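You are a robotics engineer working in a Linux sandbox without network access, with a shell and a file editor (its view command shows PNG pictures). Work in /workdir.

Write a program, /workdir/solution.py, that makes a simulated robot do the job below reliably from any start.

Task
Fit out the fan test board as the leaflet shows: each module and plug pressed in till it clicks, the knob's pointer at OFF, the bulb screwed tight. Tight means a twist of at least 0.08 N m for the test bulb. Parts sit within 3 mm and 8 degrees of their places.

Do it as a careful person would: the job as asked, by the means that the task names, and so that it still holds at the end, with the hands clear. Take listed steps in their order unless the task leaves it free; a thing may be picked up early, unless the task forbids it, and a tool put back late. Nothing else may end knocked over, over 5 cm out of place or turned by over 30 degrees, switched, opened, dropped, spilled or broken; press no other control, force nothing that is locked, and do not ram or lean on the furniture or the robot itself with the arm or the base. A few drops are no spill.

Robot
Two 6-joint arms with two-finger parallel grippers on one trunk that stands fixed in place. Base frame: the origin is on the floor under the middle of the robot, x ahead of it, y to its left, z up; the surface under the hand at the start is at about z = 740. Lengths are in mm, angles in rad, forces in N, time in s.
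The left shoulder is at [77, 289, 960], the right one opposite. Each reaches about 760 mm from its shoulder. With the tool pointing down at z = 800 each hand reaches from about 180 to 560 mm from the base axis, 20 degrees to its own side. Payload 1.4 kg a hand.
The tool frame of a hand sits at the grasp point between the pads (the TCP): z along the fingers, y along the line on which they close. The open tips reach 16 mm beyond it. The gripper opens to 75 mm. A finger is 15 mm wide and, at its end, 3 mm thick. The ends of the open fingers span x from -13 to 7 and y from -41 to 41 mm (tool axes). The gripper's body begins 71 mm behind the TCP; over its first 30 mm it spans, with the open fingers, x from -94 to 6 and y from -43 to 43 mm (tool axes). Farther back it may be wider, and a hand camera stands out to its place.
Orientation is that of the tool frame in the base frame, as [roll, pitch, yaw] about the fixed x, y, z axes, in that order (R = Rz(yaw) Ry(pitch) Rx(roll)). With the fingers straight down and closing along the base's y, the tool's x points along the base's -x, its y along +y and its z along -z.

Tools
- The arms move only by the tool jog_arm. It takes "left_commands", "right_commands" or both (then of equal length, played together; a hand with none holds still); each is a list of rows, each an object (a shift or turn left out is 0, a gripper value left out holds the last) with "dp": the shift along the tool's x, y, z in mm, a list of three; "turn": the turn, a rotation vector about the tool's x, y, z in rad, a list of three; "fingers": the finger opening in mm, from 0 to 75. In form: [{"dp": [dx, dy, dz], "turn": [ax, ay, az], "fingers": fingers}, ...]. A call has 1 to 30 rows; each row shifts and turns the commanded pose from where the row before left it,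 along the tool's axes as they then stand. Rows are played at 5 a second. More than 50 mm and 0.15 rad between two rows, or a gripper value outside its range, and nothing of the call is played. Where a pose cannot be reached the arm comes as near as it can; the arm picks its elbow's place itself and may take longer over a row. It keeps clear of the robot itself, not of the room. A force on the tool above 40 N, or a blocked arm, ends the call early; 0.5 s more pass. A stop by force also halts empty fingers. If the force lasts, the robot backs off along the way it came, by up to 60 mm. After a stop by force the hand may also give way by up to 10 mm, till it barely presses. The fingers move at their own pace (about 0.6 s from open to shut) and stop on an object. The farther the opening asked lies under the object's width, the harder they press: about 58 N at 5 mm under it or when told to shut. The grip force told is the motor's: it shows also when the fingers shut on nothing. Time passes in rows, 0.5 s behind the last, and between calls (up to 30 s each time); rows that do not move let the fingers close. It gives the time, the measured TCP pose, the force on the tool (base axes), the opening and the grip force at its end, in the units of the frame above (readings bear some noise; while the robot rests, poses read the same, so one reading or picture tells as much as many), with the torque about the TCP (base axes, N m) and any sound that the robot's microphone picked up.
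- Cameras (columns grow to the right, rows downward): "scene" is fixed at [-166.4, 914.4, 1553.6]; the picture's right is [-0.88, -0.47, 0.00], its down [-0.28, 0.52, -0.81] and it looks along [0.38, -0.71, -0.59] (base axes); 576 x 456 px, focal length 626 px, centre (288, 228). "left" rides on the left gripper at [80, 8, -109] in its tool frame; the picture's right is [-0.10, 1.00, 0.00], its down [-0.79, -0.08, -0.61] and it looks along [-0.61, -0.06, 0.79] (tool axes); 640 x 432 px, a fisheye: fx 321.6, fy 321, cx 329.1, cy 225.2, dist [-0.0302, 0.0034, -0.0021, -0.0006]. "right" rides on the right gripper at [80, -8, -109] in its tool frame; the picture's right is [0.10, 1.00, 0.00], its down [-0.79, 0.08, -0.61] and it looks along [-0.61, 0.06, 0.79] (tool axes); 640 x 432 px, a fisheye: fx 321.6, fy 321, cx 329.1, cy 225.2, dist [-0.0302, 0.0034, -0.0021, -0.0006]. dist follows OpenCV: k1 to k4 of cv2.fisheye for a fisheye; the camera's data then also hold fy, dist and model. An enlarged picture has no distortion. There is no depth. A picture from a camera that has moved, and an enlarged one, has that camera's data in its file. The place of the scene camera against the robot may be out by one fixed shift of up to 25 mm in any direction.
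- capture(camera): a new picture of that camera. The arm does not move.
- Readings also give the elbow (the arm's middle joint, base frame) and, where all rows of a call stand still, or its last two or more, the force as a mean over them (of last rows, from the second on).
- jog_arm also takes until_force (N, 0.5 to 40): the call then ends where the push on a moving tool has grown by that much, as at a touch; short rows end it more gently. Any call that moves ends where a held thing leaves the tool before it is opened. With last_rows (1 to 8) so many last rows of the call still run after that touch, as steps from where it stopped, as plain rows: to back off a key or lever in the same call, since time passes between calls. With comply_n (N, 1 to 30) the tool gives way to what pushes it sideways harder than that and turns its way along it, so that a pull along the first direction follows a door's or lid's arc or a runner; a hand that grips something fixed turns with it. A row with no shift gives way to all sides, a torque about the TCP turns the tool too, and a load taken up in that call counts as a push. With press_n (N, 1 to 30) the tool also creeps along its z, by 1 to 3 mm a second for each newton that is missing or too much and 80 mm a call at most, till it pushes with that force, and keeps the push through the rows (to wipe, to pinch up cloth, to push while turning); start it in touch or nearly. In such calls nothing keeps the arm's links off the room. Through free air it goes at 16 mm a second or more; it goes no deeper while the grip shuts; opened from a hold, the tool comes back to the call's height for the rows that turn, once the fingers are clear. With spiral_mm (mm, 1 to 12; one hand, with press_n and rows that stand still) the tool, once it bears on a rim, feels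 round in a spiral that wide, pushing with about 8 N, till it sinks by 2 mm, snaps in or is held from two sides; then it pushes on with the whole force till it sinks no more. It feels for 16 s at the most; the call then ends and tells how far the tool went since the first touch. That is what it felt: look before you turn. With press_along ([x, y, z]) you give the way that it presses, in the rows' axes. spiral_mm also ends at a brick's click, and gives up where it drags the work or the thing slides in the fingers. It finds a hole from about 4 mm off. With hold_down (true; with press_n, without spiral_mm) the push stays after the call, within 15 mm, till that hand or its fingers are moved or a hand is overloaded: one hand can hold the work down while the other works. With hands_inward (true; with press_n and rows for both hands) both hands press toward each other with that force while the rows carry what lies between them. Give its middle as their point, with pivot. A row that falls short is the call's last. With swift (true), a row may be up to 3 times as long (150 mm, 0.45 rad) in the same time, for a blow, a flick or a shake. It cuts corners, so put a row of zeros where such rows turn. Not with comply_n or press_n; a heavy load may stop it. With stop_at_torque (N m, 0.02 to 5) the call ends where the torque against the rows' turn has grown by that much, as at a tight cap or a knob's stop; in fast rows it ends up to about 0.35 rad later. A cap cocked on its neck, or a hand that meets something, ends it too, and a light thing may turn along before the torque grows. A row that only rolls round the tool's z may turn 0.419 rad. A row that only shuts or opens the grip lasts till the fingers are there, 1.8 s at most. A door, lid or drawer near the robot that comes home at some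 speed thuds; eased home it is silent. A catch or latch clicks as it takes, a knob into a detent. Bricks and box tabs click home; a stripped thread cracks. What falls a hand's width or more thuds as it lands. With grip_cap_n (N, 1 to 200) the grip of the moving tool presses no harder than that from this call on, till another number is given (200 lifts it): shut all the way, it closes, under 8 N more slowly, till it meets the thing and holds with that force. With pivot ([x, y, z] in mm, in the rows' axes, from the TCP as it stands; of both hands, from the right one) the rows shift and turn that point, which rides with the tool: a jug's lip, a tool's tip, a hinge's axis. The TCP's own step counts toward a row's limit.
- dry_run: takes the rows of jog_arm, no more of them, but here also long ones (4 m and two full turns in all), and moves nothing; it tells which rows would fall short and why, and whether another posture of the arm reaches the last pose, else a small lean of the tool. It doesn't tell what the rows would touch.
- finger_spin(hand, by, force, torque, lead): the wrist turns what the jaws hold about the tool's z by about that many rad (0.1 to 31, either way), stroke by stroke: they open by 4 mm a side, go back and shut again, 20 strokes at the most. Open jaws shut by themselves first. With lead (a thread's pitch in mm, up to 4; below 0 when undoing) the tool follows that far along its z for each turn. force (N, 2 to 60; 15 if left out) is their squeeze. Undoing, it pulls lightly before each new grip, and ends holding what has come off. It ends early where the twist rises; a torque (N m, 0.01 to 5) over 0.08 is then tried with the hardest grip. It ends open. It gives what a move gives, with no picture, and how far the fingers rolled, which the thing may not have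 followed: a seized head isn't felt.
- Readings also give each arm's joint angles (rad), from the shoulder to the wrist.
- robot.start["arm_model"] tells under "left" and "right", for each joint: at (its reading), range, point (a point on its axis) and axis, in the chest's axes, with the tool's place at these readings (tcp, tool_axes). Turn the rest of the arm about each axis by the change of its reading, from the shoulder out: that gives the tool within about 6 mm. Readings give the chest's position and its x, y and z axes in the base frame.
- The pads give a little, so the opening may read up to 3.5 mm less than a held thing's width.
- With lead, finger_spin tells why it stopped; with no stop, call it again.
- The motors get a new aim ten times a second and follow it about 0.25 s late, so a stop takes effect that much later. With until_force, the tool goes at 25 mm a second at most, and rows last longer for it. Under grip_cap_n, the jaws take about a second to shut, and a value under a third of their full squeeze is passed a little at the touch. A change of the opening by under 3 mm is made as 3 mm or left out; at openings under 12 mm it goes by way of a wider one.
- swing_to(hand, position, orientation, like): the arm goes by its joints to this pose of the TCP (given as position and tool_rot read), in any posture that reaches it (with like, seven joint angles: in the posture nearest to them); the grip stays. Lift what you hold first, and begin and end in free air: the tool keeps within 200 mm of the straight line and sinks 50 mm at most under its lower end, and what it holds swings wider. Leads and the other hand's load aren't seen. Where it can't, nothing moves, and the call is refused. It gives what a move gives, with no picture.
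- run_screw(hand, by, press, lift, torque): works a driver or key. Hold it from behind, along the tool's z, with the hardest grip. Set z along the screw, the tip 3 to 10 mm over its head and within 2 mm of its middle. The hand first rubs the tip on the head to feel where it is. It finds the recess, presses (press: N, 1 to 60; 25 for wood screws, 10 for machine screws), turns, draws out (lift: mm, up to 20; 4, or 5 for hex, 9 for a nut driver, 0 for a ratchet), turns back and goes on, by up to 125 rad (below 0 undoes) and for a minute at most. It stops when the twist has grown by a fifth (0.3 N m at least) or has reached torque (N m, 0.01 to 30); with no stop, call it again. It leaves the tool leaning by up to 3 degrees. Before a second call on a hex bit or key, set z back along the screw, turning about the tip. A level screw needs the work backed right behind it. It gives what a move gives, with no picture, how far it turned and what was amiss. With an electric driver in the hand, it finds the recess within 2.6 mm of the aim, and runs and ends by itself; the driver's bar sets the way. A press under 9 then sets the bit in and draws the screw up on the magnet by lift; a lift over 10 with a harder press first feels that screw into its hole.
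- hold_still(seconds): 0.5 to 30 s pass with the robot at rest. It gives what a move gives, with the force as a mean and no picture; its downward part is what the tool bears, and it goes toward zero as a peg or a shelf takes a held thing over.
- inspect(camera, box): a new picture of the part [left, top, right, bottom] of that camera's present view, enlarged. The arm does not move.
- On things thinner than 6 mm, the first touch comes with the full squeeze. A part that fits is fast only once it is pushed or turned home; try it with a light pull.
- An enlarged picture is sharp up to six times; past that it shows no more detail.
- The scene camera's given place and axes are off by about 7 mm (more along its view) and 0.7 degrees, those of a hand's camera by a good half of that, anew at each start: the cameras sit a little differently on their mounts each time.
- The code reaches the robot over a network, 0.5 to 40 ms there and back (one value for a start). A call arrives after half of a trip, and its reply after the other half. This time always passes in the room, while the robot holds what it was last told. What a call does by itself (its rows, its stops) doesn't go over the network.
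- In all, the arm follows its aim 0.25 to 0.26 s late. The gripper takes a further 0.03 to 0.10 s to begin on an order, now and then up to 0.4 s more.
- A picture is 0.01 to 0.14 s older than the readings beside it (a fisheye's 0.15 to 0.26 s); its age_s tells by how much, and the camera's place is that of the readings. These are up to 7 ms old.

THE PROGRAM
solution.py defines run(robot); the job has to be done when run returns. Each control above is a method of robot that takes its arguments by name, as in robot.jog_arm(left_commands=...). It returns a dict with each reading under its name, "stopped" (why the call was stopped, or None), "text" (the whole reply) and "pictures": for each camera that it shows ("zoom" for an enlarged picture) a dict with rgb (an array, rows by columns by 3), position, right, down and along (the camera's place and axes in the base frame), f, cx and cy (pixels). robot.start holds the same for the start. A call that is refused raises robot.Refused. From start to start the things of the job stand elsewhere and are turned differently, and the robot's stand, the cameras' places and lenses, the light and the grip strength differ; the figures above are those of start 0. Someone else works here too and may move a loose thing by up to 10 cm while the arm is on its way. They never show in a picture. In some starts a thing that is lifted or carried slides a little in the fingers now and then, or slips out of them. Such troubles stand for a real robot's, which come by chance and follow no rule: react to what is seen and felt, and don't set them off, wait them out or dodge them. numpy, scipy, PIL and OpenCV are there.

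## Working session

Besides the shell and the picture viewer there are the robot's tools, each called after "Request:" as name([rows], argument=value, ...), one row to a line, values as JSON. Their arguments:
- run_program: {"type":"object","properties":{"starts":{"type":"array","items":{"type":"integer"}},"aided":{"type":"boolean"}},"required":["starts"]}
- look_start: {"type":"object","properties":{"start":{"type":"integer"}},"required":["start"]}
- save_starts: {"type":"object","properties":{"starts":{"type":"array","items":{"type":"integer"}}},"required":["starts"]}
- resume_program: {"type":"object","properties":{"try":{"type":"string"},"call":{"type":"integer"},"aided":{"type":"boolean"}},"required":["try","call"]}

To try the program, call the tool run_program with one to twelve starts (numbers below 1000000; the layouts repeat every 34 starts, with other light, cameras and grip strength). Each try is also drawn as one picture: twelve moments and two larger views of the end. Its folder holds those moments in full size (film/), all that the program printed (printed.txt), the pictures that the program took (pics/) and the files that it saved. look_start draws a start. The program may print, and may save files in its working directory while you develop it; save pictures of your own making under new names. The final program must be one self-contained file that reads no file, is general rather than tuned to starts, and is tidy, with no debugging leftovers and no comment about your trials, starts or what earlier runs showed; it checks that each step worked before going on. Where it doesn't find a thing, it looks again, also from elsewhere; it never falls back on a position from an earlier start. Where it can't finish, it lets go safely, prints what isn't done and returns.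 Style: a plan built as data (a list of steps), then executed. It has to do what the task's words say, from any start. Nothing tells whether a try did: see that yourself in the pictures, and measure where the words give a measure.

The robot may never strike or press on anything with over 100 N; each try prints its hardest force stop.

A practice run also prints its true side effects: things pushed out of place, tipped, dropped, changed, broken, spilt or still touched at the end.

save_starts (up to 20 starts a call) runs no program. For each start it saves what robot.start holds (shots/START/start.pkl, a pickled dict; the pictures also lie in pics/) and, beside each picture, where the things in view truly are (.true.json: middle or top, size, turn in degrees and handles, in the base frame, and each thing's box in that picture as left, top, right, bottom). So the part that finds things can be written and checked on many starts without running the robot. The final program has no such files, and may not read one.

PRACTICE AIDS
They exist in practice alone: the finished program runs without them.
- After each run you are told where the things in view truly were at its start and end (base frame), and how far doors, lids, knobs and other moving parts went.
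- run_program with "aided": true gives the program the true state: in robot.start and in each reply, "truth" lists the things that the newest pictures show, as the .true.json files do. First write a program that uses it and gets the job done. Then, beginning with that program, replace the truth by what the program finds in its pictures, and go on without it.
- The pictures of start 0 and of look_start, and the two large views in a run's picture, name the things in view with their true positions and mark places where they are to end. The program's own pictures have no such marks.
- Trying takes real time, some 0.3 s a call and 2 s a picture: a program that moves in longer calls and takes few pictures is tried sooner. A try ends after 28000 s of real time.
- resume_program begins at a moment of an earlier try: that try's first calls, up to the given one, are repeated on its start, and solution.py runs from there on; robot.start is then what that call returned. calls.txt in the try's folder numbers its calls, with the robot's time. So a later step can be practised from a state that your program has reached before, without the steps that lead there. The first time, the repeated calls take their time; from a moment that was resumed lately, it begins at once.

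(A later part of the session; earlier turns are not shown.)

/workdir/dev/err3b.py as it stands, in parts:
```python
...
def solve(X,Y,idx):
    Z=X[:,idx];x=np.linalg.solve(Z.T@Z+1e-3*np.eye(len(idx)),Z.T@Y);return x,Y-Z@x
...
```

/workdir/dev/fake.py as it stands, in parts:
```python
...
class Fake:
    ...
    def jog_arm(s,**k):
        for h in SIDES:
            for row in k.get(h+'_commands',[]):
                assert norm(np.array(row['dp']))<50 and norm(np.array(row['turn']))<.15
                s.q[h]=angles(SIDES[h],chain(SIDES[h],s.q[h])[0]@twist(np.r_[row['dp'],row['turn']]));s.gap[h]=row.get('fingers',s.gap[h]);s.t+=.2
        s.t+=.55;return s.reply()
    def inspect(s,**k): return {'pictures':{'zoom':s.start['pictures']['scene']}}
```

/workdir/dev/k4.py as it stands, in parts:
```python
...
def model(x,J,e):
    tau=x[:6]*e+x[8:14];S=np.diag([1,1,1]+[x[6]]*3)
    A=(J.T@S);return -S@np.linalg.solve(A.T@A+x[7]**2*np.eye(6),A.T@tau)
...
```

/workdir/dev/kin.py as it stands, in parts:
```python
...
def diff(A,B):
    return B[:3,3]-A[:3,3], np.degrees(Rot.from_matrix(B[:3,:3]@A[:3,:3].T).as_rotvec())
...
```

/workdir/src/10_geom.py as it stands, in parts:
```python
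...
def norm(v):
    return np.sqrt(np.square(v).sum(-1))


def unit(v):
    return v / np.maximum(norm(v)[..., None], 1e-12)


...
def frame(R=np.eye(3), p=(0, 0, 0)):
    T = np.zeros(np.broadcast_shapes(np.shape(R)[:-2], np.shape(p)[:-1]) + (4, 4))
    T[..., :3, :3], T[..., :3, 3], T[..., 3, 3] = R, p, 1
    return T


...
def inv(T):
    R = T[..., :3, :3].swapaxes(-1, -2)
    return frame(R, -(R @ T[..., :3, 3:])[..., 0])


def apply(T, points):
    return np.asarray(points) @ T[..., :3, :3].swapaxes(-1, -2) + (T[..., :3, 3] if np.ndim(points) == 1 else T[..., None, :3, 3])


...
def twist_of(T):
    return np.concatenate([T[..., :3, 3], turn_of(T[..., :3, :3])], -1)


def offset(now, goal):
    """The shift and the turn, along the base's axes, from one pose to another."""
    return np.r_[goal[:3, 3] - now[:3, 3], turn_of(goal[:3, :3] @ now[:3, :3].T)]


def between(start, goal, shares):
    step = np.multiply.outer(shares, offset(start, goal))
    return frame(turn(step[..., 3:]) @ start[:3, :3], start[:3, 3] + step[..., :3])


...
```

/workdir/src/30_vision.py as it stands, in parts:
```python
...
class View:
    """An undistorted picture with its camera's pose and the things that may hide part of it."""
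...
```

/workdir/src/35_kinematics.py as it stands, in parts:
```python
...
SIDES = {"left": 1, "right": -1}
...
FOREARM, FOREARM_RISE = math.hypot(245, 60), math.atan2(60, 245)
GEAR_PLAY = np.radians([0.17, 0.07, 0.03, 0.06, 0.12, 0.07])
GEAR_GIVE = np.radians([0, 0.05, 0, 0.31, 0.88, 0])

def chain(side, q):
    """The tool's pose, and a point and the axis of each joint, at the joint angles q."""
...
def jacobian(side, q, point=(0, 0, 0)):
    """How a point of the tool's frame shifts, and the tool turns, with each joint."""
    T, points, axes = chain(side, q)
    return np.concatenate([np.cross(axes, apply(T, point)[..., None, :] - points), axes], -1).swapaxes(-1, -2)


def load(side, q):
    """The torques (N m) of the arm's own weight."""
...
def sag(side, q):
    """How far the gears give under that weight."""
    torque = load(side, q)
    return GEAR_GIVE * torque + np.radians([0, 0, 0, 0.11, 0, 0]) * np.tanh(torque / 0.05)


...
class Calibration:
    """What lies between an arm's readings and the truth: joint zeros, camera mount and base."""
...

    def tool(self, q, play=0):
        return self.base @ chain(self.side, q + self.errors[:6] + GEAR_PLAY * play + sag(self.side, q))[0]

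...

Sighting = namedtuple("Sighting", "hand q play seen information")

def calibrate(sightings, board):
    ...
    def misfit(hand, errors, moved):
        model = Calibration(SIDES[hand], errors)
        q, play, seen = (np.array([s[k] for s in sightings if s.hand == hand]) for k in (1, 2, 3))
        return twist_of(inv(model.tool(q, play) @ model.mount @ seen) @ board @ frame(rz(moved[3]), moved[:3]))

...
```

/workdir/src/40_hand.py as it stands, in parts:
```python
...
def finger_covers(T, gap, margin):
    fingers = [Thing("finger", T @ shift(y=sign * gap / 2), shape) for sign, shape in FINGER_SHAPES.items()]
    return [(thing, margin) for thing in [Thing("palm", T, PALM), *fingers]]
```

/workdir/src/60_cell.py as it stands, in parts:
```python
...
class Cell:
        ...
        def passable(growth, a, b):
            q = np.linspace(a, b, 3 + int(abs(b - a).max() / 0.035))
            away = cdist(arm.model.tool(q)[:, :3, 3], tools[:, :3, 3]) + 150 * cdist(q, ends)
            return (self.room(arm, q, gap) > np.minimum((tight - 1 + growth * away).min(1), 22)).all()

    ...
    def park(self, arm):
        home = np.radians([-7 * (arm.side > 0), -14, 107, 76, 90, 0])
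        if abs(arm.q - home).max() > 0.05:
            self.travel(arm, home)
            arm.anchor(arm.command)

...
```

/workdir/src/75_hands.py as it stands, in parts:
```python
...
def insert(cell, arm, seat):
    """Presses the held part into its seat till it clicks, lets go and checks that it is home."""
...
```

```bash
cd /workdir; cat dev/t_survey.py dev/lib.py dev/fake.py dev/d3.py dev/g1.py dev/g2.py; cat dev/t_x4.py dev/j3.py
```

```text
import pickle,time
LOG={'shots':[],'moves':[]}
_shoot=Arm.shoot;_follow=Arm.follow;TAG=['']
def shoot(arm,pts):
    s=_shoot(arm,pts);LOG['shots'].append(dict(hand=s.hand,q=s.q,play=s.play,gap=s.gap,tag=TAG[0],f=s.picture['f'],cx=s.picture['cx'],cy=s.picture['cy']));return s
def follow(arm,path,speed,fingers=None):
    _follow(arm,path,speed,fingers);LOG['moves'].append((arm.hand,path[0],path[-2],path[-1],arm.q,speed))
Arm.shoot=shoot;Arm.follow=follow

def ortho(view, low, high, z, step):
    X, Y = np.meshgrid(np.arange(low[0], high[0], step), np.arange(low[1], high[1], step), indexing="ij")
    uv = view.pixels(np.stack([X, Y, np.full_like(X, z)], -1)).astype(np.float32)
    return cv2.remap(view.rgb, uv, None, cv2.INTER_LINEAR)

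def find_board(view):
    low, step = np.array([250, -350]), 2.5
    top = ortho(view, low, (850, 400), PLATE, step).min(2).astype(np.float32)
    best = (-1, None)
    for yaw, scale in grid(np.radians(np.arange(-114, -65, 4)), [0.92, 1, 1.08]):
        template = np.zeros((96, 144), np.float32)
        for outline, value in [(PLATE_OUTLINE, 1)] + [(rect(w - 3.6, 40.4, x, y), 0) for x, y, w in WINDOWS]:
            uv = (outline @ rz(yaw)[:2, :2].T * scale / step + [48, 72])[:, ::-1]
            cv2.fillConvexPoly(template, (uv * 8).round().astype(np.int32), value, shift=3)
        match = cv2.matchTemplate(top, template - cv2.GaussianBlur(template, (0, 0), 8), cv2.TM_CCORR)
        _, value, _, (u, v) = cv2.minMaxLoc(match)
        if value > best[0]:
            best = value, frame(rz(yaw), [*(low + step * np.array([v + 48, u + 72])), PLATE])
    return best[1]

def fit_board(view, guess, reach):
    fits = [fit_shape([view], BOARD, guess @ shift(*d), stiffness(25, 5), 12) for d in grid([-reach, 0, reach], [-reach, 0, reach])]
    return fit_shape([view], BOARD, max(fits, key=lambda f: f.score).pose, stiffness(25, 5), 2, most=600)

def prepare(robot,count=9):
    cell=Cell(robot);left,right=cell.arms
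    cell.fixed=[furniture(np.eye(4))[0],Thing('x',np.eye(4),block((150,900),(-900,900),(700,860))),Thing('x',np.eye(4),block((620,900),(-900,900),(700,1050)))]
    cell.park(right);TAG[0]='first'
    cell.travel(left,left.reach(pointing([380, 110, 1020], -0.25, 0.45)), 0)
    v=left.view(left.shoot(grid([330,720],[-220,280],[PLATE])))
    f=fit_board(v,find_board(v),8);board=frame(rz(heading(f.pose[:3,0])),[*f.pose[:2,3],PLATE]);print('board',f.score,board[:3,3].round())
    def setup(pad):
        cell.fixed=furniture(board)+[Thing('x',np.eye(4),block((150,900),(-900,900),(700,820+pad)))]
        for t in cell.fixed[2:5]:t.pad+=pad
    setup(25)
    sightings=[];TAG[0]='cal'
    for arm in cell.arms:
        guess=f.pose if arm is left else board
        cands=np.vstack([cell.outlooks(arm,apply(board,[-X*arm.side,0,0]),[270,340]) for X in (0,70)])
        cands=cands[arm.model.tool(cands)[:,2,2]<-.7]
        w=np.array([2,1.5,1,1.3,1.5,.8]);chosen=[np.argmin(abs(cands-cands.mean(0))@w)]
        while len(chosen)<count: chosen.append(np.argmax(cdist(cands*w,cands[chosen]*w).min(1)))
        todo=[cands[k] for k in chosen]
        while todo:
            cell.travel(arm,todo.pop(int(np.argmin([abs(c-arm.q).max() for c in todo]))),0)
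            s=arm.shoot(apply(board,at(PLATE_OUTLINE*1.05,0)));v=arm.view(s);g=fit_board(v,guess,18)
            if g.score>.55: sightings.append(Sighting(arm.hand,s.q,s.play,inv(v.camera)@g.pose,g.information));guess=g.pose
            else: print('poor',arm.hand,g.score,g.shown)
        if arm is left: cell.park(arm)
    models,board=calibrate(sightings,board)
    for arm in cell.arms: arm.model=models[arm.hand]
    R=np.array([twist_of(inv(board)@models[s.hand].tool(s.q,s.play)@models[s.hand].mount@s.seen) for s in sightings])
    print(len(sightings),'rms',R.std(0)[:3].round(2),np.degrees(R.std(0)[3:]).round(2),board[:3,3].round(1),np.degrees(heading(board[:3,0])).round(1))
    LOG['errors']={h:models[h].errors for h in models};LOG['board']=board;setup(0);cell.board=board
    return cell

def survey(cell):
    x0,y0=cell.board[:2,3];TAG[0]='survey'
    for arm,ys in ((cell.arms[1],(-30,-220,-410)),(cell.arms[0],(-70,130,320))):
        for x,y in [(x,y) for k,y in enumerate(ys) for x in (-165,10,190)[::1-2*(k%2)]]:
            t=np.array([x0+x,y0+y,TABLE+15]);q=cell.outlooks(arm,t,[320,370])
            if not len(q): print('no view',arm.hand,x,y);continue
            eye=(arm.model.tool(q)@arm.model.mount)[:,:3,3]
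            cell.travel(arm,q[np.argmin(norm(eye[:,:2]-t[:2])/200+.3*abs(q-arm.q).max(1))]);arm.shoot(t+at(circle(140),0))
        cell.park(arm)

def run(robot):
    try:
        cell=prepare(robot);survey(cell)
        if 'extra' in globals(): extra(cell)
    finally:
        pickle.dump(LOG,open('log.pkl','wb'));print('cpu',time.process_time())
import sys,glob,pickle,json,time,os
sys.path.insert(0,'/workdir'); sys.path.insert(0,'/workdir/dev')
for _f in sorted(glob.glob('/workdir/src/[0-9]*.py')):
    exec(compile(open(_f).read(),_f,'exec'))
from mont import mont
np.set_printoptions(precision=2,suppress=True,linewidth=170)
def campose(p):
    u,_,v=np.linalg.svd(np.c_[p['right'],p['down'],p['along']]);return frame(u@v,p['position'])
def draw(view,items,gamma=0.7,scale=1,crop=None):
    im=(255*(view.rgb[...,::-1]/255.)**gamma).astype(np.uint8)
    if scale!=1: im=cv2.resize(im,None,fx=scale,fy=scale,interpolation=cv2.INTER_CUBIC)
    im=np.ascontiguousarray(im);allp=[]
    for it in items:
        shape,pose=it[:2];col=it[2] if len(it)>2 else (0,0,255)
        idx,_=shape.seen_from(apply(inv(pose),view.camera[:3,3]))
        P=apply(pose,shape.points[idx]);ok=view.shows(P,but=it[3] if len(it)>3 else None)
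        uv=(view.pixels(P)+.5)*scale-.5;allp.append(uv)
        for (u,v),o in zip(uv,ok):
            if o: cv2.circle(im,(int(round(u*8)),int(round(v*8))),6,col,-1,cv2.LINE_AA,3)
    if crop:
        uv=np.vstack(allp);c=(uv.min(0)+uv.max(0))/2;r=(uv.max(0)-uv.min(0)).max()*.6
        M=np.array([[crop/2/r,0,crop/2-c[0]*crop/2/r],[0,crop/2/r,crop/2-c[1]*crop/2/r]])
        im=cv2.warpAffine(im,M,(crop,crop),flags=cv2.INTER_AREA)
    return im
def show6(T): return np.r_[T[:3,3],np.degrees(turn_of(T[:3,:3]))]
def load_shots(run):
    L=pickle.load(open(run+'/log.pkl','rb'));files=sorted(glob.glob(run+'/pics/*_zoom.png'),key=lambda f:int(f.split('/')[-1].split('_')[0]))
    out=[]
    for m,f in zip(L['shots'],files):
        j=json.load(open(f[:-3]+'json'));j['rgb']=np.ascontiguousarray(cv2.imread(f)[...,::-1]);j.update(f=m['f'],cx=m['cx'],cy=m['cy'])
        out.append((Shot(j,m['hand'],m['q'],m['play'],m['gap']),m['tag']))
    return L,out
def mkview(models,s,covers=()):
    T=models[s.hand].tool(s.q,s.play)
    v=View(s.picture,T@models[s.hand].mount,finger_covers(T,s.gap,1.0),(1,1,1));v.covers=list(covers);return v
Shot=namedtuple("Shot","picture hand q play gap")
from dev.lib import *
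class Fake:
    """kinematic stand-in: joints go exactly where told"""
    def __init__(s,k):
        s.start=pickle.load(open(f'shots/{k}/start.pkl','rb'));s.q={h:np.delete(np.array(s.start[h+'_joint angles']),2) for h in SIDES};s.gap={h:75 for h in SIDES};s.t=0
    def reply(s):
        r={'stopped':None,'text':''}
        for h in SIDES:
            T=chain(SIDES[h],s.q[h])[0];r.update({h+'_joint angles':np.insert(s.q[h],2,0),h+'_position':T[:3,3],h+'_tool_rot':Rotation.from_matrix(T[:3,:3]).as_euler('xyz'),h+'_grip_width':s.gap[h]})
        return r
    def jog_arm(s,**k):
        for h in SIDES:
            for row in k.get(h+'_commands',[]):
                assert norm(np.array(row['dp']))<50 and norm(np.array(row['turn']))<.15
                s.q[h]=angles(SIDES[h],chain(SIDES[h],s.q[h])[0]@twist(np.r_[row['dp'],row['turn']]));s.gap[h]=row.get('fingers',s.gap[h]);s.t+=.2
        s.t+=.55;return s.reply()
    def inspect(s,**k): return {'pictures':{'zoom':s.start['pictures']['scene']}}
from dev.d1 import *
ALL=[k for k in SHAPES]+['rocker switch']*2+['capacitor']
plate=np.c_[grid(np.arange(-120,140,20),[-3,3]),np.zeros(26)]
def sample(v,P):
    ok=v.shows(P);uv=v.pixels(P[ok]).round().astype(int);return v.rgb[uv[:,1],uv[:,0]].astype(float)
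def loadw(k,run='011'):
    L,V,C,S=load(k,run);hands=[s.hand for s,t in S if t=='survey'];ch=[s.hand for s,t in S if t=='cal']
    W={h:np.median(np.vstack([sample(v,apply(L['board'],plate)) for v,g in zip(C,ch) if g==h]),0) for h in SIDES}
    for v,h in zip(V,hands): v.white=np.float32(W[h]/W[h].mean())
    return L,V
def align(k,F,board):
    T=truth(k);R=rz(heading(board[:3,0])+np.pi/2);d=[]
    for t in F:
        c=[t.middle-R@m for n,m,j in T if n==t.kind]
        if c:d.append(min(c,key=norm))
    return frame(R,np.median(d,0)*[1,1,0])
def report(k,F,board,lim=.55):
    out=[];T=truth(k);A=align(k,F,board)
    for t in F:
        c=[(norm(apply(A,m)-t.middle),m,j) for n,m,j in T if n==t.kind]
        if not c:
            if t.merit<lim: out.append('%s %.2f %s'%(t.kind,t.merit,t.middle.round()))
            continue
        d,m,j=min(c,key=lambda x:x[0]);o=LOOKS[t.kind][1]
        dy=(np.degrees(heading((inv(A)@t.pose)[:3,0]))-j['yaw']+180/o)%(360/o)-180/o if o and j['tilt']==0 else 0
        if d>4 or abs(dy)>4 or t.merit<lim: out.append('%s m%.2f d%.1f dy%.0f'%(t.kind,t.merit,d,dy))
    miss=list(ALL)
    for t in F: miss.remove(t.kind)
    return '; '.join(out)+(' MISSING '+str(miss) if miss else '')
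if __name__=='__main__':
    for k in (0,1,5,6,7,8,9,10,12,15,18):
        L,V=loadw(k);t=time.time();b=L['board'];R=find_racks(V,b);F=find_parts(V,ALL,b,furniture(b)+R)
        print(k,'%.1fs'%(time.time()-t),report(k,F,b))
        pickle.dump((b,[(t.kind,t.pose) for t in R],[(t.kind,t.pose) for t in F],L['errors'],align(k,F,b)),open(f'tmp/found{k}.pkl','wb'))
from dev.fake import *
def cell_for(k):
    b,R,F,E,A=pickle.load(open(f'/workdir/tmp/found{k}.pkl','rb'));c=Cell(Fake(k));c.board=b
    for a in c.arms:a.model=Calibration(a.side,E[a.hand])
    c.fixed=furniture(b)+[Thing(n,p,RACKS[n][1]) for n,p in R];c.parts=[Thing(n,p) for n,p in F];return c
def desc(T):
    z=T[:3,2];return '%d@%d%s'%(np.degrees(np.arccos(-z[2])),np.degrees(heading(z)) if z[2]>-.999 else np.degrees(heading(-T[:3,0])),'h' if T[2,0]>.05 else '')
if __name__=='__main__':
  for k in [int(a) for a in sys.argv[1:]]:
    c=cell_for(k);done=[];t=time.time();out=[]
    for s in PLAN:
        seat=Seat(c.board@shift(s.x,s.y,s.z),s.depth);o=s.kind[:9]+':'
        part=min((p for p in c.parts if p.kind==s.kind and p not in done),key=lambda p:next_move(c,p,seat).cost if s.kind in('rocker switch','capacitor') else 0)
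        for hop in range(4):
            m=next_move(c,part,seat)
            if np.isinf(m.cost): o+=' FAIL';break
            o+=' %s%.1f[%s>%s]'%(m.arm.hand[0].upper(),m.cost,desc(part.pose@m.grip),desc(m.goal@m.grip));part.pose=m.goal
            if m.seated:break
        part.pose=seat.pose;done.append(part);out.append(o)
    print(k,c.board[:2,3].round(),'%.0fs'%(time.time()-t),' | '.join(out))
from dev.g1 import *
def why(c,arm,part,T,widths,rise,seated,n=4):
    lean=np.arccos(np.clip(-T[...,2,2],-1,1));ok=(lean<1.25)&(abs(T[...,2,1])<(.05 if seated else .36))&np.isfinite(widths)
    T=T[ok];w=widths[ok];q=arm.model.joints(T);qa=arm.model.joints(shift(z=rise)@T);g=np.isfinite(q).all(1);g2=g&np.isfinite(qa).all(1)
    print('  ',arm.hand,'cands',len(T),'ik',g.sum(),'ik above',g2.sum())
    if not g2.any():return
    T,w,q=T[g2],w[g2],q[g2];C,r=arm_balls(arm.model,q,w+(4 if seated else 8));th=[t for t in c.fixed+c.parts if t is not part]
    F=np.array([clearance(C[:,r==0],0,[t]) for t in th]);B=np.array([clearance(C[:,r>0],r[r>0],[t]) for t in th])
    for i in np.argsort(-np.minimum(F.min(0),B.min(0)-2))[:n]:
        print('     ',desc(T[i]),'finger %.1f %s'%(F[:,i].min(),th[F[:,i].argmin()].kind),'body %.1f %s'%(B[:,i].min(),th[B[:,i].argmin()].kind),np.degrees(q[i]).round())
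def at_step(k,n):
    c=cell_for(k);done=[]
    for s in PLAN[:n]:
        p=[p for p in c.parts if p.kind==s.kind and p not in done][0];p.pose=c.board@shift(s.x,s.y,s.z);done.append(p)
    s=PLAN[n];return c,[p for p in c.parts if p.kind==s.kind and p not in done],Seat(c.board@shift(s.x,s.y,s.z),s.depth)
if __name__=='__main__':
  for k,n in [(0,12),(0,15),(7,1),(7,14),(15,2),(15,6)]:
    c,ps,seat=at_step(k,n);part=ps[0];tools,widths,costs=grasps(part.kind);widths=np.where(np.isfinite(costs),widths,np.inf)
    print(k,PLAN[n].kind,part.middle.round(),'PICK')
    for a in c.arms:why(c,a,part,part.pose@tools,widths,45,False,2)
    print('  SEAT')
    for a in c.arms:why(c,a,part,seat.pose@tools,widths,seat.depth+22,True,2)


D=np.degrees
def main(robot):
    cell=cached(robot)
    for a in cell.arms: a.anchor(a.holding(a.q))
    for a in cell.arms[::-1]: cell.park(a)
    arm=cell.arms[0]
    q0=arm.reach(pointing(apply(cell.board,[-70,0,90]),0,.17))
    cell.travel(arm,q0,40);print('q',D(q0),'load',load(1,q0))
    pts=apply(cell.board,grid([-150,10],[-70,70],[0]))
    for j,s in ((4,1),(0,.5),(3,1.1)):
        arm.send([arm.holding(arm.q)]*2);c0=arm.command.copy();r0=arm.q.copy();first=None;print('joint',j+1)
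        for d in (0,.15,.4,.8,1.2,1.6,2.,1.4,1.1,.9,.75,.6,.45,.3,.1,-.2,-.6,-1.,-1.4,-.8,-.5,-.3,-.1,.2,1.9,.7,-1.3,0):
            c=c0.copy();c[j]+=np.radians(d*s);arm.send([c,c]);arm.play=np.zeros(6)
            v=arm.shoot(pts);A=adjoint(inv(v.camera)@cell.board);f=fit_shape([v],BOARD,cell.board,A.T@stiffness(1.5,.3)@A,3,most=900)
            seen=inv(v.camera)@f.pose
            if first is None: first=seen;cam=v.camera
            def res(x):
                q=r0.copy();q[j]+=x;return twist_of(inv(seen)@inv(arm.model.tool(q)@arm.model.mount)@cam@first)
            a=res(0);b=(res(1e-4)-a)/1e-4;x=-(b@f.information@a)/(b@f.information@b)
            print('cmd %5.2f read %5.2f link %5.2f  read-link %5.2f  cmd-link %5.2f'%(d*s,D(arm.q-r0)[j],D(x),D(arm.q-r0)[j]-D(x),d*s-D(x)),' others',np.delete(D(arm.q-r0),j))
from dev.v1 import *
L=load_run(sys.argv[1]);D=np.degrees;rows=[];prev={}
for n,m in enumerate(L['shots']):
    h=m['hand'];model=Calibration(SIDES[h],L['errors'][h]);T=model.tool(m['q'],m['play']);R=m['camera']@inv(model.mount)
    if m['part'] is None or abs(T-R).max()<1e-6: continue
    P=shift(z=30);off=offset(T@P,R@P);J=jacobian(SIDES[h],m['q']+model.errors[:6],(0,0,30))
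    if h in prev and m['time']-prev[h][0]['time']<9:
        p,o=prev[h];dq=m['q']-p['q']
        cs=[c for c in L['calls'][p['call']:m['call']] if c['hand']==h]
        if abs(dq).max()<.05:
            W=np.r_[1,1,1,150,150,150];e=np.linalg.lstsq(np.vstack([J*W[:,None],np.eye(6)*[60,400,400,100,100,100]]),np.r_[(off-o)*W,np.zeros(6)],rcond=None)[0]
            rows.append((m['time'],dq,m['play']-p['play'],e,off-o,J))
    prev[h]=m,off
f=lambda x:' '.join('%5.2f'%v for v in x);k=[0,3,4,5]
for t,dq,dp,e,d,J in rows[::2]: print('%4.0f'%t,'dq',f(D(dq)[k]),'| dplay',f(dp[k]),'| err',f(D(e)[k]),'|',f(d[:3]))
A=np.vstack([r[5][:3]*r[2]*GEAR_PLAY for r in rows]);b=np.concatenate([r[4][:3] for r in rows]);x=np.linalg.lstsq(A,b,rcond=None)[0];print('play factor',1+x,'rms',b.std(),(b-A@x).std())
```

View /workdir/start0/pics/000_scene.png

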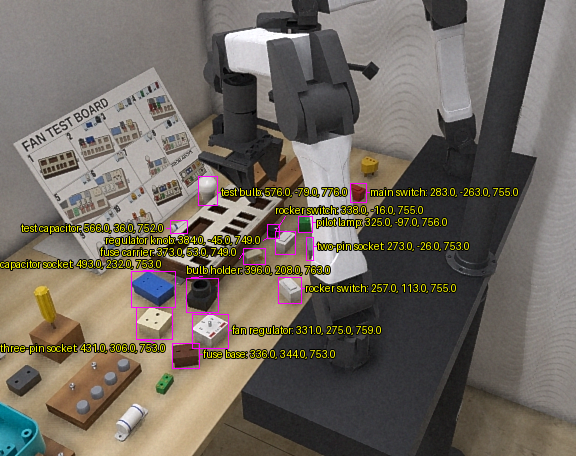

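```bash
cd /workdir; ls runs | tail -8; cut -c1-75 runs/015_start*/printed.txt | head -100; cat dev/v1.py dev/d1.py | head -70
```

```text
011_start7
011_start8
011_start9
012_start0
013_start0
014_start6
014_start8
015_start8
q [25.29 47.62 61.15 62.43 94.19 23.91] load [-0.   11.99  5.55  0.2  -0.02
joint 5
cmd  0.00 read  0.00 link  0.00  read-link -0.00  cmd-link -0.00  others [0
cmd  0.15 read -0.00 link  0.00  read-link -0.00  cmd-link  0.15  others [ 
cmd  0.40 read -0.00 link -0.00  read-link -0.00  cmd-link  0.40  others [-
cmd  0.80 read  0.08 link  0.00  read-link  0.08  cmd-link  0.80  others [-
cmd  1.20 read  0.07 link  0.00  read-link  0.07  cmd-link  1.20  others [-
cmd  1.60 read  0.19 link  0.09  read-link  0.10  cmd-link  1.51  others [-
cmd  2.00 read  0.67 link  0.52  read-link  0.14  cmd-link  1.48  others [-
cmd  1.40 read  0.67 link  0.53  read-link  0.15  cmd-link  0.87  others [0
cmd  1.10 read  0.67 link  0.53  read-link  0.14  cmd-link  0.57  others [ 
cmd  0.90 read  0.56 link  0.53  read-link  0.03  cmd-link  0.37  others [ 
cmd  0.75 read  0.56 link  0.53  read-link  0.03  cmd-link  0.22  others [-
cmd  0.60 read  0.56 link  0.53  read-link  0.03  cmd-link  0.07  others [ 
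cmd  0.45 read  0.45 link  0.53  read-link -0.08  cmd-link -0.08  others [-
cmd  0.30 read  0.46 link  0.53  read-link -0.07  cmd-link -0.23  others [-
cmd  0.10 read  0.46 link  0.53  read-link -0.07  cmd-link -0.43  others [-
cmd -0.20 read  0.40 link  0.53  read-link -0.13  cmd-link -0.73  others [-
cmd -0.60 read  0.40 link  0.52  read-link -0.12  cmd-link -1.12  others [-
cmd -1.00 read  0.05 link  0.32  read-link -0.27  cmd-link -1.32  others [ 
cmd -1.40 read -0.14 link  0.23  read-link -0.37  cmd-link -1.63  others [ 
cmd -0.80 read -0.22 link -0.02  read-link -0.20  cmd-link -0.78  others [-
cmd -0.50 read -0.13 link -0.03  read-link -0.11  cmd-link -0.47  others [-
cmd -0.30 read -0.14 link -0.03  read-link -0.11  cmd-link -0.27  others [-
cmd -0.10 read -0.14 link -0.03  read-link -0.11  cmd-link -0.07  others [-
cmd  0.20 read -0.02 link -0.03  read-link  0.01  cmd-link  0.23  others [-
cmd  1.90 read  0.47 link  0.18  read-link  0.29  cmd-link  1.72  others [-
cmd  0.70 read  0.58 link  0.48  read-link  0.10  cmd-link  0.22  others [ 
cmd -1.30 read -0.50 link -0.11  read-link -0.39  cmd-link -1.19  others [-
cmd  0.00 read -0.32 link -0.33  read-link  0.01  cmd-link  0.33  others [-
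joint 1
cmd  0.00 read  0.00 link -0.00  read-link  0.00  cmd-link  0.00  others [0
cmd  0.07 read -0.00 link  0.00  read-link -0.00  cmd-link  0.07  others [-
cmd  0.20 read  0.01 link  0.01  read-link  0.01  cmd-link  0.19  others [-
cmd  0.40 read  0.08 link  0.01  read-link  0.07  cmd-link  0.39  others [-
cmd  0.60 read  0.34 link  0.21  read-link  0.13  cmd-link  0.39  others [-
cmd  0.80 read  0.39 link  0.33  read-link  0.07  cmd-link  0.47  others [-
cmd  1.00 read  0.71 link  0.61  read-link  0.10  cmd-link  0.39  others [-
cmd  0.70 read  0.64 link  0.62  read-link  0.02  cmd-link  0.08  others [-
cmd  0.55 read  0.52 link  0.62  read-link -0.10  cmd-link -0.07  others [-
cmd  0.45 read  0.50 link  0.62  read-link -0.12  cmd-link -0.17  others [-
cmd  0.38 read  0.42 link  0.62  read-link -0.19  cmd-link -0.24  others [-
cmd  0.30 read  0.41 link  0.62  read-link -0.20  cmd-link -0.32  others [-
cmd  0.23 read  0.40 link  0.61  read-link -0.22  cmd-link -0.39  others [-
cmd  0.15 read  0.34 link  0.61  read-link -0.26  cmd-link -0.46  others [-
cmd  0.05 read  0.34 link  0.60  read-link -0.26  cmd-link -0.55  others [-
cmd -0.10 read  0.33 link  0.59  read-link -0.26  cmd-link -0.69  others [-
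cmd -0.30 read  0.20 link  0.50  read-link -0.29  cmd-link -0.80  others [-
cmd -0.50 read -0.06 link  0.21  read-link -0.27  cmd-link -0.71  others [-
cmd -0.70 read -0.32 link -0.05  read-link -0.28  cmd-link -0.65  others [-
cmd -0.40 read -0.30 link -0.07  read-link -0.24  cmd-link -0.33  others [-
cmd -0.25 read -0.30 link -0.07  read-link -0.23  cmd-link -0.18  others [-
cmd -0.15 read -0.20 link -0.07  read-link -0.13  cmd-link -0.08  others [-
cmd -0.05 read -0.19 link -0.07  read-link -0.12  cmd-link  0.02  others [-
cmd  0.10 read -0.06 link -0.07  read-link  0.01  cmd-link  0.17  others [-
cmd  0.95 read  0.53 link  0.42  read-link  0.11  cmd-link  0.53  others [-
cmd  0.35 read  0.32 link  0.48  read-link -0.16  cmd-link -0.13  others [-
cmd -0.65 read -0.39 link -0.07  read-link -0.32  cmd-link -0.58  others [-
cmd  0.00 read -0.18 link -0.13  read-link -0.06  cmd-link  0.13  others [-
joint 4
cmd  0.00 read -0.00 link -0.00  read-link  0.00  cmd-link  0.00  others [-
cmd  0.17 read -0.00 link -0.02  read-link  0.01  cmd-link  0.18  others [-
cmd  0.44 read  0.02 link -0.02  read-link  0.04  cmd-link  0.46  others [-
cmd  0.88 read -0.01 link -0.02  read-link  0.01  cmd-link  0.90  others [ 
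cmd  1.32 read  0.02 link -0.01  read-link  0.02  cmd-link  1.33  others [ 
cmd  1.76 read  0.33 link  0.24  read-link  0.10  cmd-link  1.52  others [ 
cmd  2.20 read  0.39 link  0.37  read-link  0.03  cmd-link  1.83  others [ 
cmd  1.54 read  0.51 link  0.48  read-link  0.04  cmd-link  1.06  others [ 
cmd  1.21 read  0.50 link  0.47  read-link  0.03  cmd-link  0.74  others [ 
cmd  0.99 read  0.50 link  0.47  read-link  0.03  cmd-link  0.52  others [ 
cmd  0.83 read  0.50 link  0.46  read-link  0.05  cmd-link  0.37  others [ 
cmd  0.66 read  0.42 link  0.45  read-link -0.03  cmd-link  0.21  others [-
cmd  0.50 read  0.42 link  0.45  read-link -0.02  cmd-link  0.05  others [-
cmd  0.33 read  0.42 link  0.44  read-link -0.02  cmd-link -0.11  others [ 
cmd  0.11 read  0.42 link  0.43  read-link -0.01  cmd-link -0.32  others [ 
cmd -0.22 read  0.41 link  0.42  read-link -0.00  cmd-link -0.64  others [ 
cmd -0.66 read  0.02 link  0.10  read-link -0.08  cmd-link -0.76  others [ 
cmd -1.10 read  0.01 link  0.02  read-link -0.01  cmd-link -1.12  others [ 
cmd -1.54 read -0.00 link -0.01  read-link  0.01  cmd-link -1.53  others [ 
cmd -0.88 read -0.08 link -0.15  read-link  0.07  cmd-link -0.73  others [ 
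cmd -0.55 read -0.07 link -0.16  read-link  0.09  cmd-link -0.39  others [-
cmd -0.33 read -0.07 link -0.15  read-link  0.09  cmd-link -0.18  others [ 
cmd -0.11 read -0.07 link -0.15  read-link  0.08  cmd-link  0.04  others [ 
cmd  0.22 read -0.05 link -0.14  read-link  0.09  cmd-link  0.36  others [-
cmd  2.09 read  1.02 link  0.72  read-link  0.30  cmd-link  1.37  others [ 
cmd  0.77 read  1.02 link  0.91  read-link  0.11  cmd-link -0.14  others [ 
cmd -1.43 read -0.01 link  0.05  read-link -0.06  cmd-link -1.48  others [ 
cmd  0.00 read -0.01 link -0.14  read-link  0.13  cmd-link  0.14  others [-
cpu 3.905489897
from dev.lib import *
def load_run(run):
    L=pickle.load(open(run+'/log.pkl','rb'));files=sorted(glob.glob(run+'/pics/*_zoom.png'),key=lambda f:int(f.split('/')[-1].split('_')[0]));L['files']=files;return L
def getview(L,n):
    m=L['shots'][n];f=L['files'][n];j=dict(rgb=np.ascontiguousarray(cv2.imread(f)[...,::-1]),f=m['f'],cx=m['cx'],cy=m['cy'])
    model=Calibration(SIDES[m['hand']],L['errors'][m['hand']]);tool=m['camera']@inv(model.mount)
    return View(j,m['camera'],finger_covers(tool,m['gap'],1.),(1,1,1)),m
if __name__=='__main__':
    L=load_run(sys.argv[1]);ims=[];kind=sys.argv[2]
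    for t in sys.argv[3:]:
      for n,m in enumerate(L['shots']):
        if abs(m['time']-float(t))<.6:
            v,m=getview(L,n);things=[Thing(*p) for p in m['parts']];c=[p for p in things if p.kind.startswith(kind)]
            part=min(c,key=lambda p:-p.middle[2]);v.covers=[(p,.4) for p in things]
            f=fit_shape([v],part.shape,part.pose,stiffness(2,3),3,but=part)
            near=[(p.shape,p.pose,(0,255,0),p) for p in things if norm(p.middle-part.middle)<45 and p is not part]
            uv=v.pixels(f.pose[:3,3]+12*UP);r=38*v.f/norm(part.middle-v.eye);M=np.array([[200/r,0,200-uv[0]*200/r],[0,200/r,200-uv[1]*200/r]])
            raw=draw(v,[]);im=draw(v,[(part.shape,f.pose,(0,0,255),part)]+near)
            ims+=[cv2.warpAffine(x,M,(400,400),flags=cv2.INTER_CUBIC)[::-1,::-1] for x in (raw,im)];print(n,m['hand'],v.size,'%.2f'%f.score)
    mont([np.ascontiguousarray(i) for i in ims],'tmp/m.png',4)
from dev.lib import *
from dev.o2 import load
NAME={'test bulb':'bulb','regulator knob':'knob','test capacitor':'capacitor'}
def truth(k):
    out={}
    for c in ('scene','left','right'):
        j=json.load(open(f'shots/{k}/pics/000_{c}.true.json'));j=j['things'] if isinstance(j,dict) else j
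        for t in j:
            if 'centre' in t: out[(t['name'],tuple(t['centre']))]=t
    return [(NAME.get(n,n),np.array(m),t) for (n,m),t in out.items()]
if __name__=='__main__':
    for k in (0,1,5,6,7,8,9,10,12,14,15,18): print(k,len(truth(k)),end='; ')
```

```bash
cd /workdir; ./snap.sh before_link; python3 - <<'EOF'
import re
def sub(f,a,b,n=1):
    s=open(f).read(); assert s.count(a)>=1,(f,a); open(f,'w').write(s.replace(a,b))
f='src/35_kinematics.py'
sub(f,"GEAR_PLAY = np.radians([0.17, 0.07, 0.03, 0.06, 0.12, 0.07])\n","")
sub(f,"def tool(self, q, play=0):\n        return self.base @ chain(self.side, q + self.errors[:6] + GEAR_PLAY * play + sag(self.side, q))[0]","def tool(self, q):\n        return self.base @ chain(self.side, q + self.errors[:6] + sag(self.side, q))[0]")
sub(f,'"hand q play seen information"','"hand q seen information"')
sub(f,"q, play, seen = (np.array([s[k] for s in sightings if s.hand == hand]) for k in (1, 2, 3))","q, seen = (np.array([s[k] for s in sightings if s.hand == hand]) for k in (1, 2))")
sub(f,"model.tool(q, play)","model.tool(q)")
EOF
cat > src/50_arm.py <<'EOF'
# ---------------------------------------------------------------- moving an arm

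JOINT_DRAG = np.radians([0.55, 0.66, 0.3, 1.15, 1.25, 0.9])
LOAD_DRAG = np.radians([0, 0.105, 0.13, 0.2, 0.2, 0])
LOAD_DROOP = np.radians([0, 0.028, 0.035, 0, 0, 0])
JOINT_STICK = np.radians([0.1, 0.2, 0.15, 0.05, 0.02, 0.02])
JOINT_LAG = np.array([0.06, 0.06, 0.06, 0.15, 0.15, 0.15])
JOINT_SPRING = np.array([80, 80, 80, 10, 10, 10])
GEAR_PLAY = np.radians([0.18, 0, 0, 0, 0, 0])
ROW_TIME = 0.2


class Trouble(Exception):
    """A step didn't go as it should."""


class Arm:
    """One arm with its hand and camera. Poses are true ones, joint angles are as they read at ease."""

    def __init__(self, robot, hand):
        self.robot, self.hand, self.side = robot, hand, SIDES[hand]
        self.model = Calibration(self.side)
        self.lens, self.white = robot.start["pictures"][hand], np.ones(3)
        self.q = self.command = self.read(robot.start)
        self.flank, self.more_drag, self.more_droop = np.zeros((3, 6))
        self.gap, self.reply = robot.start[hand + "_grip_width"], robot.start
        self.part, self.held, self.source, self.heard = None, np.eye(4), np.eye(4), []

    def read(self, reply):
        """The joint angles that agree best with the joint and the tool readings."""
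        q = np.delete(np.array(reply[self.hand + "_joint angles"], float), 2)
        told = frame(Rotation.from_euler("xyz", reply[self.hand + "_tool_rot"]).as_matrix(), reply[self.hand + "_position"])
        weights = np.array([3.3] * 3 + [1100] * 3)
        J = jacobian(self.side, q) * weights[:, None]
        return q + np.linalg.solve(J.T @ J + np.eye(6) * 1700 ** 2, J.T @ (offset(chain(self.side, q)[0], told) * weights))

    def note(self, reply, idle=False):
        """Takes in a reply. Motors that pull read ahead of their links; idle joints are known to have stayed."""
        q = self.read(reply)
        lead = self.command - self.holding(q)
        q = q - GEAR_PLAY * np.tanh(lead / math.radians(0.16)) - GEAR_GIVE * JOINT_SPRING * lead
        self.q = np.where(idle & (abs(q - self.q) < math.radians(0.15)), self.q, q)
        self.gap, self.reply = reply[self.hand + "_grip_width"], reply
        if reply.get("heard"):
            self.heard.append(reply["heard"])
        if self.part:
            self.part.pose = self.tool @ self.held

    @property
    def tool(self):
        return self.model.tool(self.q)

    def slopes(self, point):
        """How a point of the tool's frame shifts, and the tool turns, with each joint."""
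        return jacobian(self.side, self.q + self.model.errors[:6], point)

    def drag(self, q):
        """How far each joint trails its command."""
        return JOINT_DRAG + LOAD_DRAG * abs(load(self.side, q)) + self.more_drag

    def holding(self, q):
        """The command under which the joints rest at q with no pull either way."""
        weight = 8e-9 * self.part.shape.volume if self.part else 0
        return q - LOAD_DROOP * load(self.side, q) - self.more_droop + weight * jacobian(self.side, q, (0, 0, 20))[..., 2, :] / JOINT_SPRING

    def resting(self, q, way):
        """The same with the play taken up on the flank that the last motion, which went this way, has left."""
        self.flank = np.where(abs(way) > 0.5, np.sign(way), self.flank)
        return self.holding(q) + 1.9 * GEAR_PLAY * self.flank

    def reach(self, T):
        q = self.model.joints(T)
        if np.isnan(q).any():
            raise Trouble("out of reach")
        return q

    def send(self, commands, fingers=None, idle=False, **options):
        """Plays joint commands, a row each, or more where a row would be too long."""
        commands = np.array([self.command, *commands])
        poses = chain(self.side, commands)[0]
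        steps = twist_of(inv(poses[:-1]) @ poses[1:])
        counts = 1 + np.maximum(norm(steps[:, :3]) / 45, norm(steps[:, 3:]) / 0.135).astype(int)
        commands = np.vstack([np.linspace(a, b, n + 1)[1:] for a, b, n in zip(commands, commands[1:], counts)])
        for batch in np.array_split(commands, math.ceil(len(commands) / 30)):
            poses = chain(self.side, np.vstack([self.command, batch]))[0]
            rows = [{"dp": step[:3].tolist(), "turn": step[3:].tolist()} for step in twist_of(inv(poses[:-1]) @ poses[1:])]
            if fingers is not None:
                rows[0]["fingers"] = float(fingers)
            reply = self.robot.jog_arm(**{self.hand + "_commands": rows}, **options)
            self.command = self.holding(self.read(reply)) if reply["stopped"] else batch[-1]
            self.note(reply, idle)
            if reply["stopped"]:
                self.anchor()
                raise Trouble(f"the {self.hand} arm was stopped: {reply['stopped']}")

    def anchor(self):
        """Sets the robot's commanded pose, which rows only shift and turn, to a known one where the arm is."""
        self.command = self.holding(self.q)
        T = chain(self.side, self.command)[0]
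        with suppress(self.robot.Refused):
            self.note(self.robot.swing_to(hand=self.hand, position=T[:3, 3].tolist(), like=np.insert(self.command, 2, 0).tolist(),
                                          orientation=Rotation.from_matrix(T[:3, :3]).as_euler("xyz").tolist()))

    def follow(self, path, speed, fingers=None):
        """Runs along joint angles that are given closely, leading the joints by their friction and lag."""
        poses = chain(self.side, path)[0]
        steps = twist_of(inv(poses[:-1]) @ poses[1:])
        length = np.r_[0, np.cumsum(np.max([norm(steps[:, :3]), 330 * norm(steps[:, 3:]), 260 * abs(np.diff(path, axis=0)).max(1)], 0))]
        count = 3 + int(length[-1] / (speed * ROW_TIME))
        strides = np.minimum(np.minimum(np.arange(count), np.arange(count)[::-1]) + 0.7, 3)
        marks = np.r_[0, np.cumsum(strides)] / strides.sum() * length[-1]
        path = np.array([np.interp(marks, length, column) for column in path.T]).T
        rate = np.diff(path, axis=0) / ROW_TIME
        way = np.tanh(np.diff(path, axis=0) / strides[:, None] * strides.sum() / math.radians(0.2))
        commands = self.holding(path[1:]) + way * self.drag(path[1:])
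        commands[:-1] += (rate[:-1] + rate[1:]) / 2 * JOINT_LAG
        self.send([*commands, commands[-1], self.resting(path[-1], way[-1])], fingers)
        if speed > 35:
            self.learn(way[-1] * (abs(way[-1]) > 0.9), path[-1], 0.2)

    def glide(self, goal, speed=60.0, fingers=None):
        """Moves the tool straight to the pose goal."""
        self.follow(self.reach(between(self.tool, goal, np.linspace(0, 1, 12))), speed, fingers)

    def learn(self, way, goal, rate):
        """Takes a shortfall in free air as a sign of more friction, or of a pull against that way."""
        short = rate / 2 * np.clip(way * (goal - self.q), -0.006, 0.006)
        self.more_drag = np.clip(self.more_drag + short, -0.3 * JOINT_DRAG - 0.002, 0.4 * JOINT_DRAG + 0.002)
        self.more_droop = np.clip(self.more_droop - way * short, -0.005, 0.005)

    def nudge(self, step, boldness=0):
        """Turns joints by small angles against their friction, and tells which of them stuck."""
        way, before = np.sign(step) * (abs(step) > math.radians(0.04)), self.q
        kick = self.holding(before) + way * (abs(step) + self.drag(before) + JOINT_STICK + boldness)
        self.send(np.where(way != 0, [kick, kick, kick, self.resting(before + step, way)], self.command), idle=way == 0)
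        self.learn(way * [1, 0, 0, 1, 1, 1], before + step, 0.4)
        return (way * (self.q - before) < np.minimum(0.3 * abs(step), 0.002)) & (way != 0)

    def pushing(self, T, point, force, torque=(0, 0, 0)):
        """The command under which the tool, held at the pose T, presses with a force (N) through a point of its frame."""
        q = self.reach(T)
        effort = np.r_[np.divide(force, 1000), torque] @ jacobian(self.side, q + self.model.errors[:6], point)
        return self.holding(q) + effort * (1 / JOINT_SPRING + GEAR_GIVE)

    def settle(self, goal, held=np.eye(4), mm=(0.7, 0.7, 1.2), degrees=(1, 1, 0.8), tries=6, slant=(0, 0)):
        """Nudges the arm till the frame held, given in the tool's, is at goal within mm and degrees along the base's axes.

        With slant, the goal shifts sideways by so much for each mm that the frame is too high.
        """
        weights, boldness = np.diag(1 / np.r_[mm, np.radians(degrees)]), np.zeros(6)
        weights[:2, 2] = -np.divide(slant, mm[:2])
        for attempt in range(tries + 1):
            off = weights @ offset(self.tool @ held, goal)
            if abs(off).max() < 1 or attempt == tries:
                return abs(off).max()
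            J = weights @ self.slopes(held[:3, 3])
            for joints in ([3], [4], [3, 4], [3, 4, 5], [0, 3, 4, 5], [1, 3, 4, 5], [2, 3, 4, 5], [0, 1, 3, 4, 5], range(6)):
                step = np.zeros(6)
                step[joints] = np.linalg.solve(J[:, joints].T @ J[:, joints] + np.eye(len(joints)) * 30 ** 2, J[:, joints].T @ off)
                if abs(off - J @ step).max() < 0.7:
                    break
            boldness = (boldness + np.maximum(JOINT_STICK, 0.0015)) * self.nudge(step, boldness)

    def grip(self, opening, **options):
        self.send([self.command], opening, **options)

    def shoot(self, points):
        """An enlarged picture that takes in the points, as far as the camera sees them."""
        c = apply(inv(self.tool @ self.model.mount), points)
        aside = np.minimum(np.arctan2(norm(c[:, :2]), c[:, 2]), 0.8)
        uv = unit(c[:, :2]) * (aside * self.lens["f"])[:, None] + [self.lens["cx"], self.lens["cy"]]
        size = np.array(self.lens["rgb"].shape[1::-1])
        low = np.clip(uv.min(0), 0, size - 40)
        box = np.r_[low, np.clip(uv.max(0), low + 40, size)].round().astype(int)
        picture = self.robot.inspect(camera=self.hand, box=box.tolist())["pictures"]["zoom"]
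        return View(picture, self.tool @ self.model.mount, finger_covers(self.tool, self.gap, 1.0), self.white)


def lazy_route(nodes, passable):
    """The shortest way from the first node to the second, trying only the links that it would take."""
    cost, tried = cdist(nodes * [1.6, 1.6, 1.2, 1, 1, 1], nodes * [1.6, 1.6, 1.2, 1, 1, 1]) + 0.5, set()
    for _ in range(150):
        before = dijkstra(cost, indices=1, return_predecessors=True)[1]
        if before[0] < 0:
            break
        way = [0]
        while way[-1] != 1:
            way.append(before[way[-1]])
        for a, b in zip(way, way[1:]):
            if (a, b) not in tried and not passable(nodes[a], nodes[b]):
                cost[a, b] = cost[b, a] = 0
                break
            tried.add((a, b))
        else:
            return way
    return None


EOF
sed -i 's/arm.anchor(arm.command)/arm.anchor()/' src/60_cell.py
ls shots; python3 - <<'EOF'
import json,glob
for k in range(20):
    out={}
    for c in ('scene','left','right'):
        try: j=json.load(open(f'/workdir/shots/{k}/pics/000_{c}.true.json'))
        except: continue
        j=j['things'] if isinstance(j,dict) else j
        for t in j:
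            out[t['name']]=t
    if k==0: print([ (n,{a:b for a,b in t.items() if a!='box'}) for n,t in out.items() if 'board' in n or n=='test bulb'])
    print(k,[(n,t.get('centre',t.get('top'))) for n,t in out.items() if 'board' in n or n=='test bulb'])
EOF
```

```text
0
1
10
11
12
13
14
15
16
17
18
19
2
3
4
5
6
7
8
9
[('test bulb', {'name': 'test bulb', 'centre': [576.0, -79.0, 776.0], 'size': [45.0, 45.0, 72.0], 'yaw': 157.0, 'tilt': 0, 'foot_top_z': [740.0, 812.0]})]
0 [('test bulb', [576.0, -79.0, 776.0])]
1 [('test bulb', [407.0, -327.0, 776.0])]
2 [('test bulb', [466.0, -287.0, 782.0])]
3 [('test bulb', [609.0, -248.0, 776.0])]
4 [('test bulb', [350.0, -208.0, 776.0])]
5 [('test bulb', [615.0, -211.0, 759.0])]
6 [('test bulb', [520.0, -201.0, 776.0])]
7 [('test bulb', [639.0, -306.0, 782.0])]
8 [('test bulb', [517.0, -287.0, 782.0])]
9 [('test bulb', [620.0, -205.0, 776.0])]
10 [('test bulb', [592.0, -272.0, 782.0])]
11 [('test bulb', [467.0, -293.0, 782.0])]
12 [('test bulb', [608.0, -431.0, 776.0])]
13 [('test bulb', [690.0, -214.0, 776.0])]
14 [('test bulb', [777.0, -190.0, 776.0])]
15 [('test bulb', [729.0, -248.0, 776.0])]
16 [('test bulb', [577.0, -114.0, 776.0])]
17 [('test bulb', [619.0, -364.0, 776.0])]
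18 [('test bulb', [518.0, -407.0, 759.0])]
19 [('test bulb', [383.0, -72.0, 776.0])]
```

```bash
cd /workdir; for k in 0 1 5 6 7 8 9 10 12 14 15 18; do echo "== $k"; cat runs/011_start$k/printed.txt | cut -c1-160 | head -14; tail -1 runs/011_start$k/calls.txt | cut -c1-80; done; cat dev/o2.py
```

```text
== 0
board 0.8549137879426435 [471.  32. 780.]
18 rms [0.66 0.45 0.38] [0.13 0.1  0.11] [477.9  24.4 780. ] -90.5
cpu 4.06991021
81 160.1 s jog_arm
== 1
board 0.8597439571403023 [535. -25. 780.]
18 rms [0.6  0.49 0.59] [0.18 0.1  0.11] [517.9 -26.7 780. ] -90.5
cpu 3.880514392
80 146.9 s jog_arm
== 5
board 0.860024397357487 [492.  64. 780.]
poor left 0.4204026199667053 0.9916666666666667
poor left 0.2571471780402308 0.945
poor right 0.37693638165883264 0.9883333333333333
poor right 0.33537778415778347 0.9883333333333333
14 rms [0.75 0.95 1.11] [0.18 0.14 0.1 ] [459.7  76.6 780. ] -89.7
cpu 3.931666714
80 148.4 s jog_arm
== 6
board 0.831146123202059 [477. -18. 780.]
18 rms [0.53 0.4  0.41] [0.13 0.09 0.09] [480.1 -17.3 780. ] -89.6
cpu 3.990756546
82 151.3 s jog_arm
== 7
board 0.8679002888453123 [574.  18. 780.]
18 rms [0.39 0.36 0.25] [0.06 0.1  0.06] [576.9  34.1 780. ] -89.1
cpu 3.903928717
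80 149.1 s jog_arm
== 8
board 0.8603525643995713 [484.  30. 780.]
18 rms [0.75 0.56 0.25] [0.15 0.11 0.08] [476.1  29.7 780. ] -90.0
cpu 4.011616376
80 148.8 s jog_arm
== 9
board 0.844398467191033 [490.  83. 780.]
18 rms [0.52 0.74 0.6 ] [0.19 0.09 0.09] [476.   82.8 780. ] -89.0
cpu 3.897980733
80 149.8 s jog_arm
== 10
board 0.8698448826428891 [525.  67. 780.]
18 rms [0.62 0.45 0.36] [0.14 0.13 0.09] [523.8  84.8 780. ] -89.4
cpu 3.862443232
80 149.6 s jog_arm
== 12
board 0.8488783623191262 [545. -18. 780.]
18 rms [0.51 0.34 0.55] [0.1  0.1  0.07] [521.4 -18.8 780. ] -89.4
cpu 3.854496528
80 148.6 s jog_arm
== 14
board 0.8708739462570905 [583.  76. 780.]
18 rms [0.5  0.43 0.42] [0.12 0.09 0.09] [579.8  93.  780. ] -88.1
cpu 3.414940581
Traceback (most recent call last):
  File "solution.py", line 916, in run
    cell=prepare(robot);survey(cell)
                        ~~~~~~^^^^^^
  File "solution.py", line 912, in survey
    cell.park(arm)
    ~~~~~~~~~^^^^^
59 102.1 s inspect
== 15
board 0.8525508243897475 [581.  29. 780.]
18 rms [0.62 0.48 0.49] [0.13 0.12 0.09] [577.6  28.9 780. ] -90.0
cpu 3.813567672
80 148.2 s jog_arm
== 18
board 0.8437418845322898 [472.  39. 780.]
poor right 0.3890677562244151 0.9683333333333334
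17 rms [0.63 0.52 0.35] [0.18 0.08 0.1 ] [473.8   6.8 780. ] -92.6
cpu 3.996302918
81 147.5 s jog_arm
from dev.lib import *
import sys
def load(k,run='011'):
    L,S=load_shots(f'runs/{run}_start{k}');models={h:Calibration(SIDES[h],L['errors'][h]) for h in SIDES}
    return L,[mkview(models,s) for s,t in S if t=='survey'],[mkview(models,s) for s,t in S if t=='cal'],S
def mosaic(views,board,z,low=(-300,-560),high=(380,560),step=1.4):
    X,Y=np.meshgrid(np.arange(high[0],low[0],-step),np.arange(high[1],low[1],-step),indexing='ij')
    P=np.stack([X+board[0,3],Y+board[1,3],np.full_like(X,z)],-1);best=np.zeros(X.shape);im=np.zeros(X.shape+(3,),np.uint8)
    for v in views:
        uv=v.pixels(P).astype(np.float32);w=unit(v.camera[:3,3]-P)[...,2]*((uv>1)&(uv<v.size-2)).all(-1)
        r=cv2.remap(v.rgb,uv,None,cv2.INTER_LINEAR);m=w>best;im[m]=r[m];best[m]=w[m]
    im=np.ascontiguousarray(im[...,::-1])
    for y in range(-500,600,100):
        u=int((high[1]-y)/step);cv2.line(im,(u,0),(u,im.shape[0]),(0,255,255),1);cv2.putText(im,str(y),(u+2,12),0,.35,(0,255,255))
    for x in range(-200,400,100):
        u=int((high[0]-x)/step);cv2.line(im,(0,u),(im.shape[1],u),(0,255,255),1);cv2.putText(im,str(x),(2,u-2),0,.35,(0,255,255))
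    return im
if __name__=='__main__':
    ims=[]
    for k in (0,9,12,18):
        L,V,C,S=load(k);ims.append(mosaic(V,L['board'],740))
    mont(ims,'tmp/o2.png',2)
```

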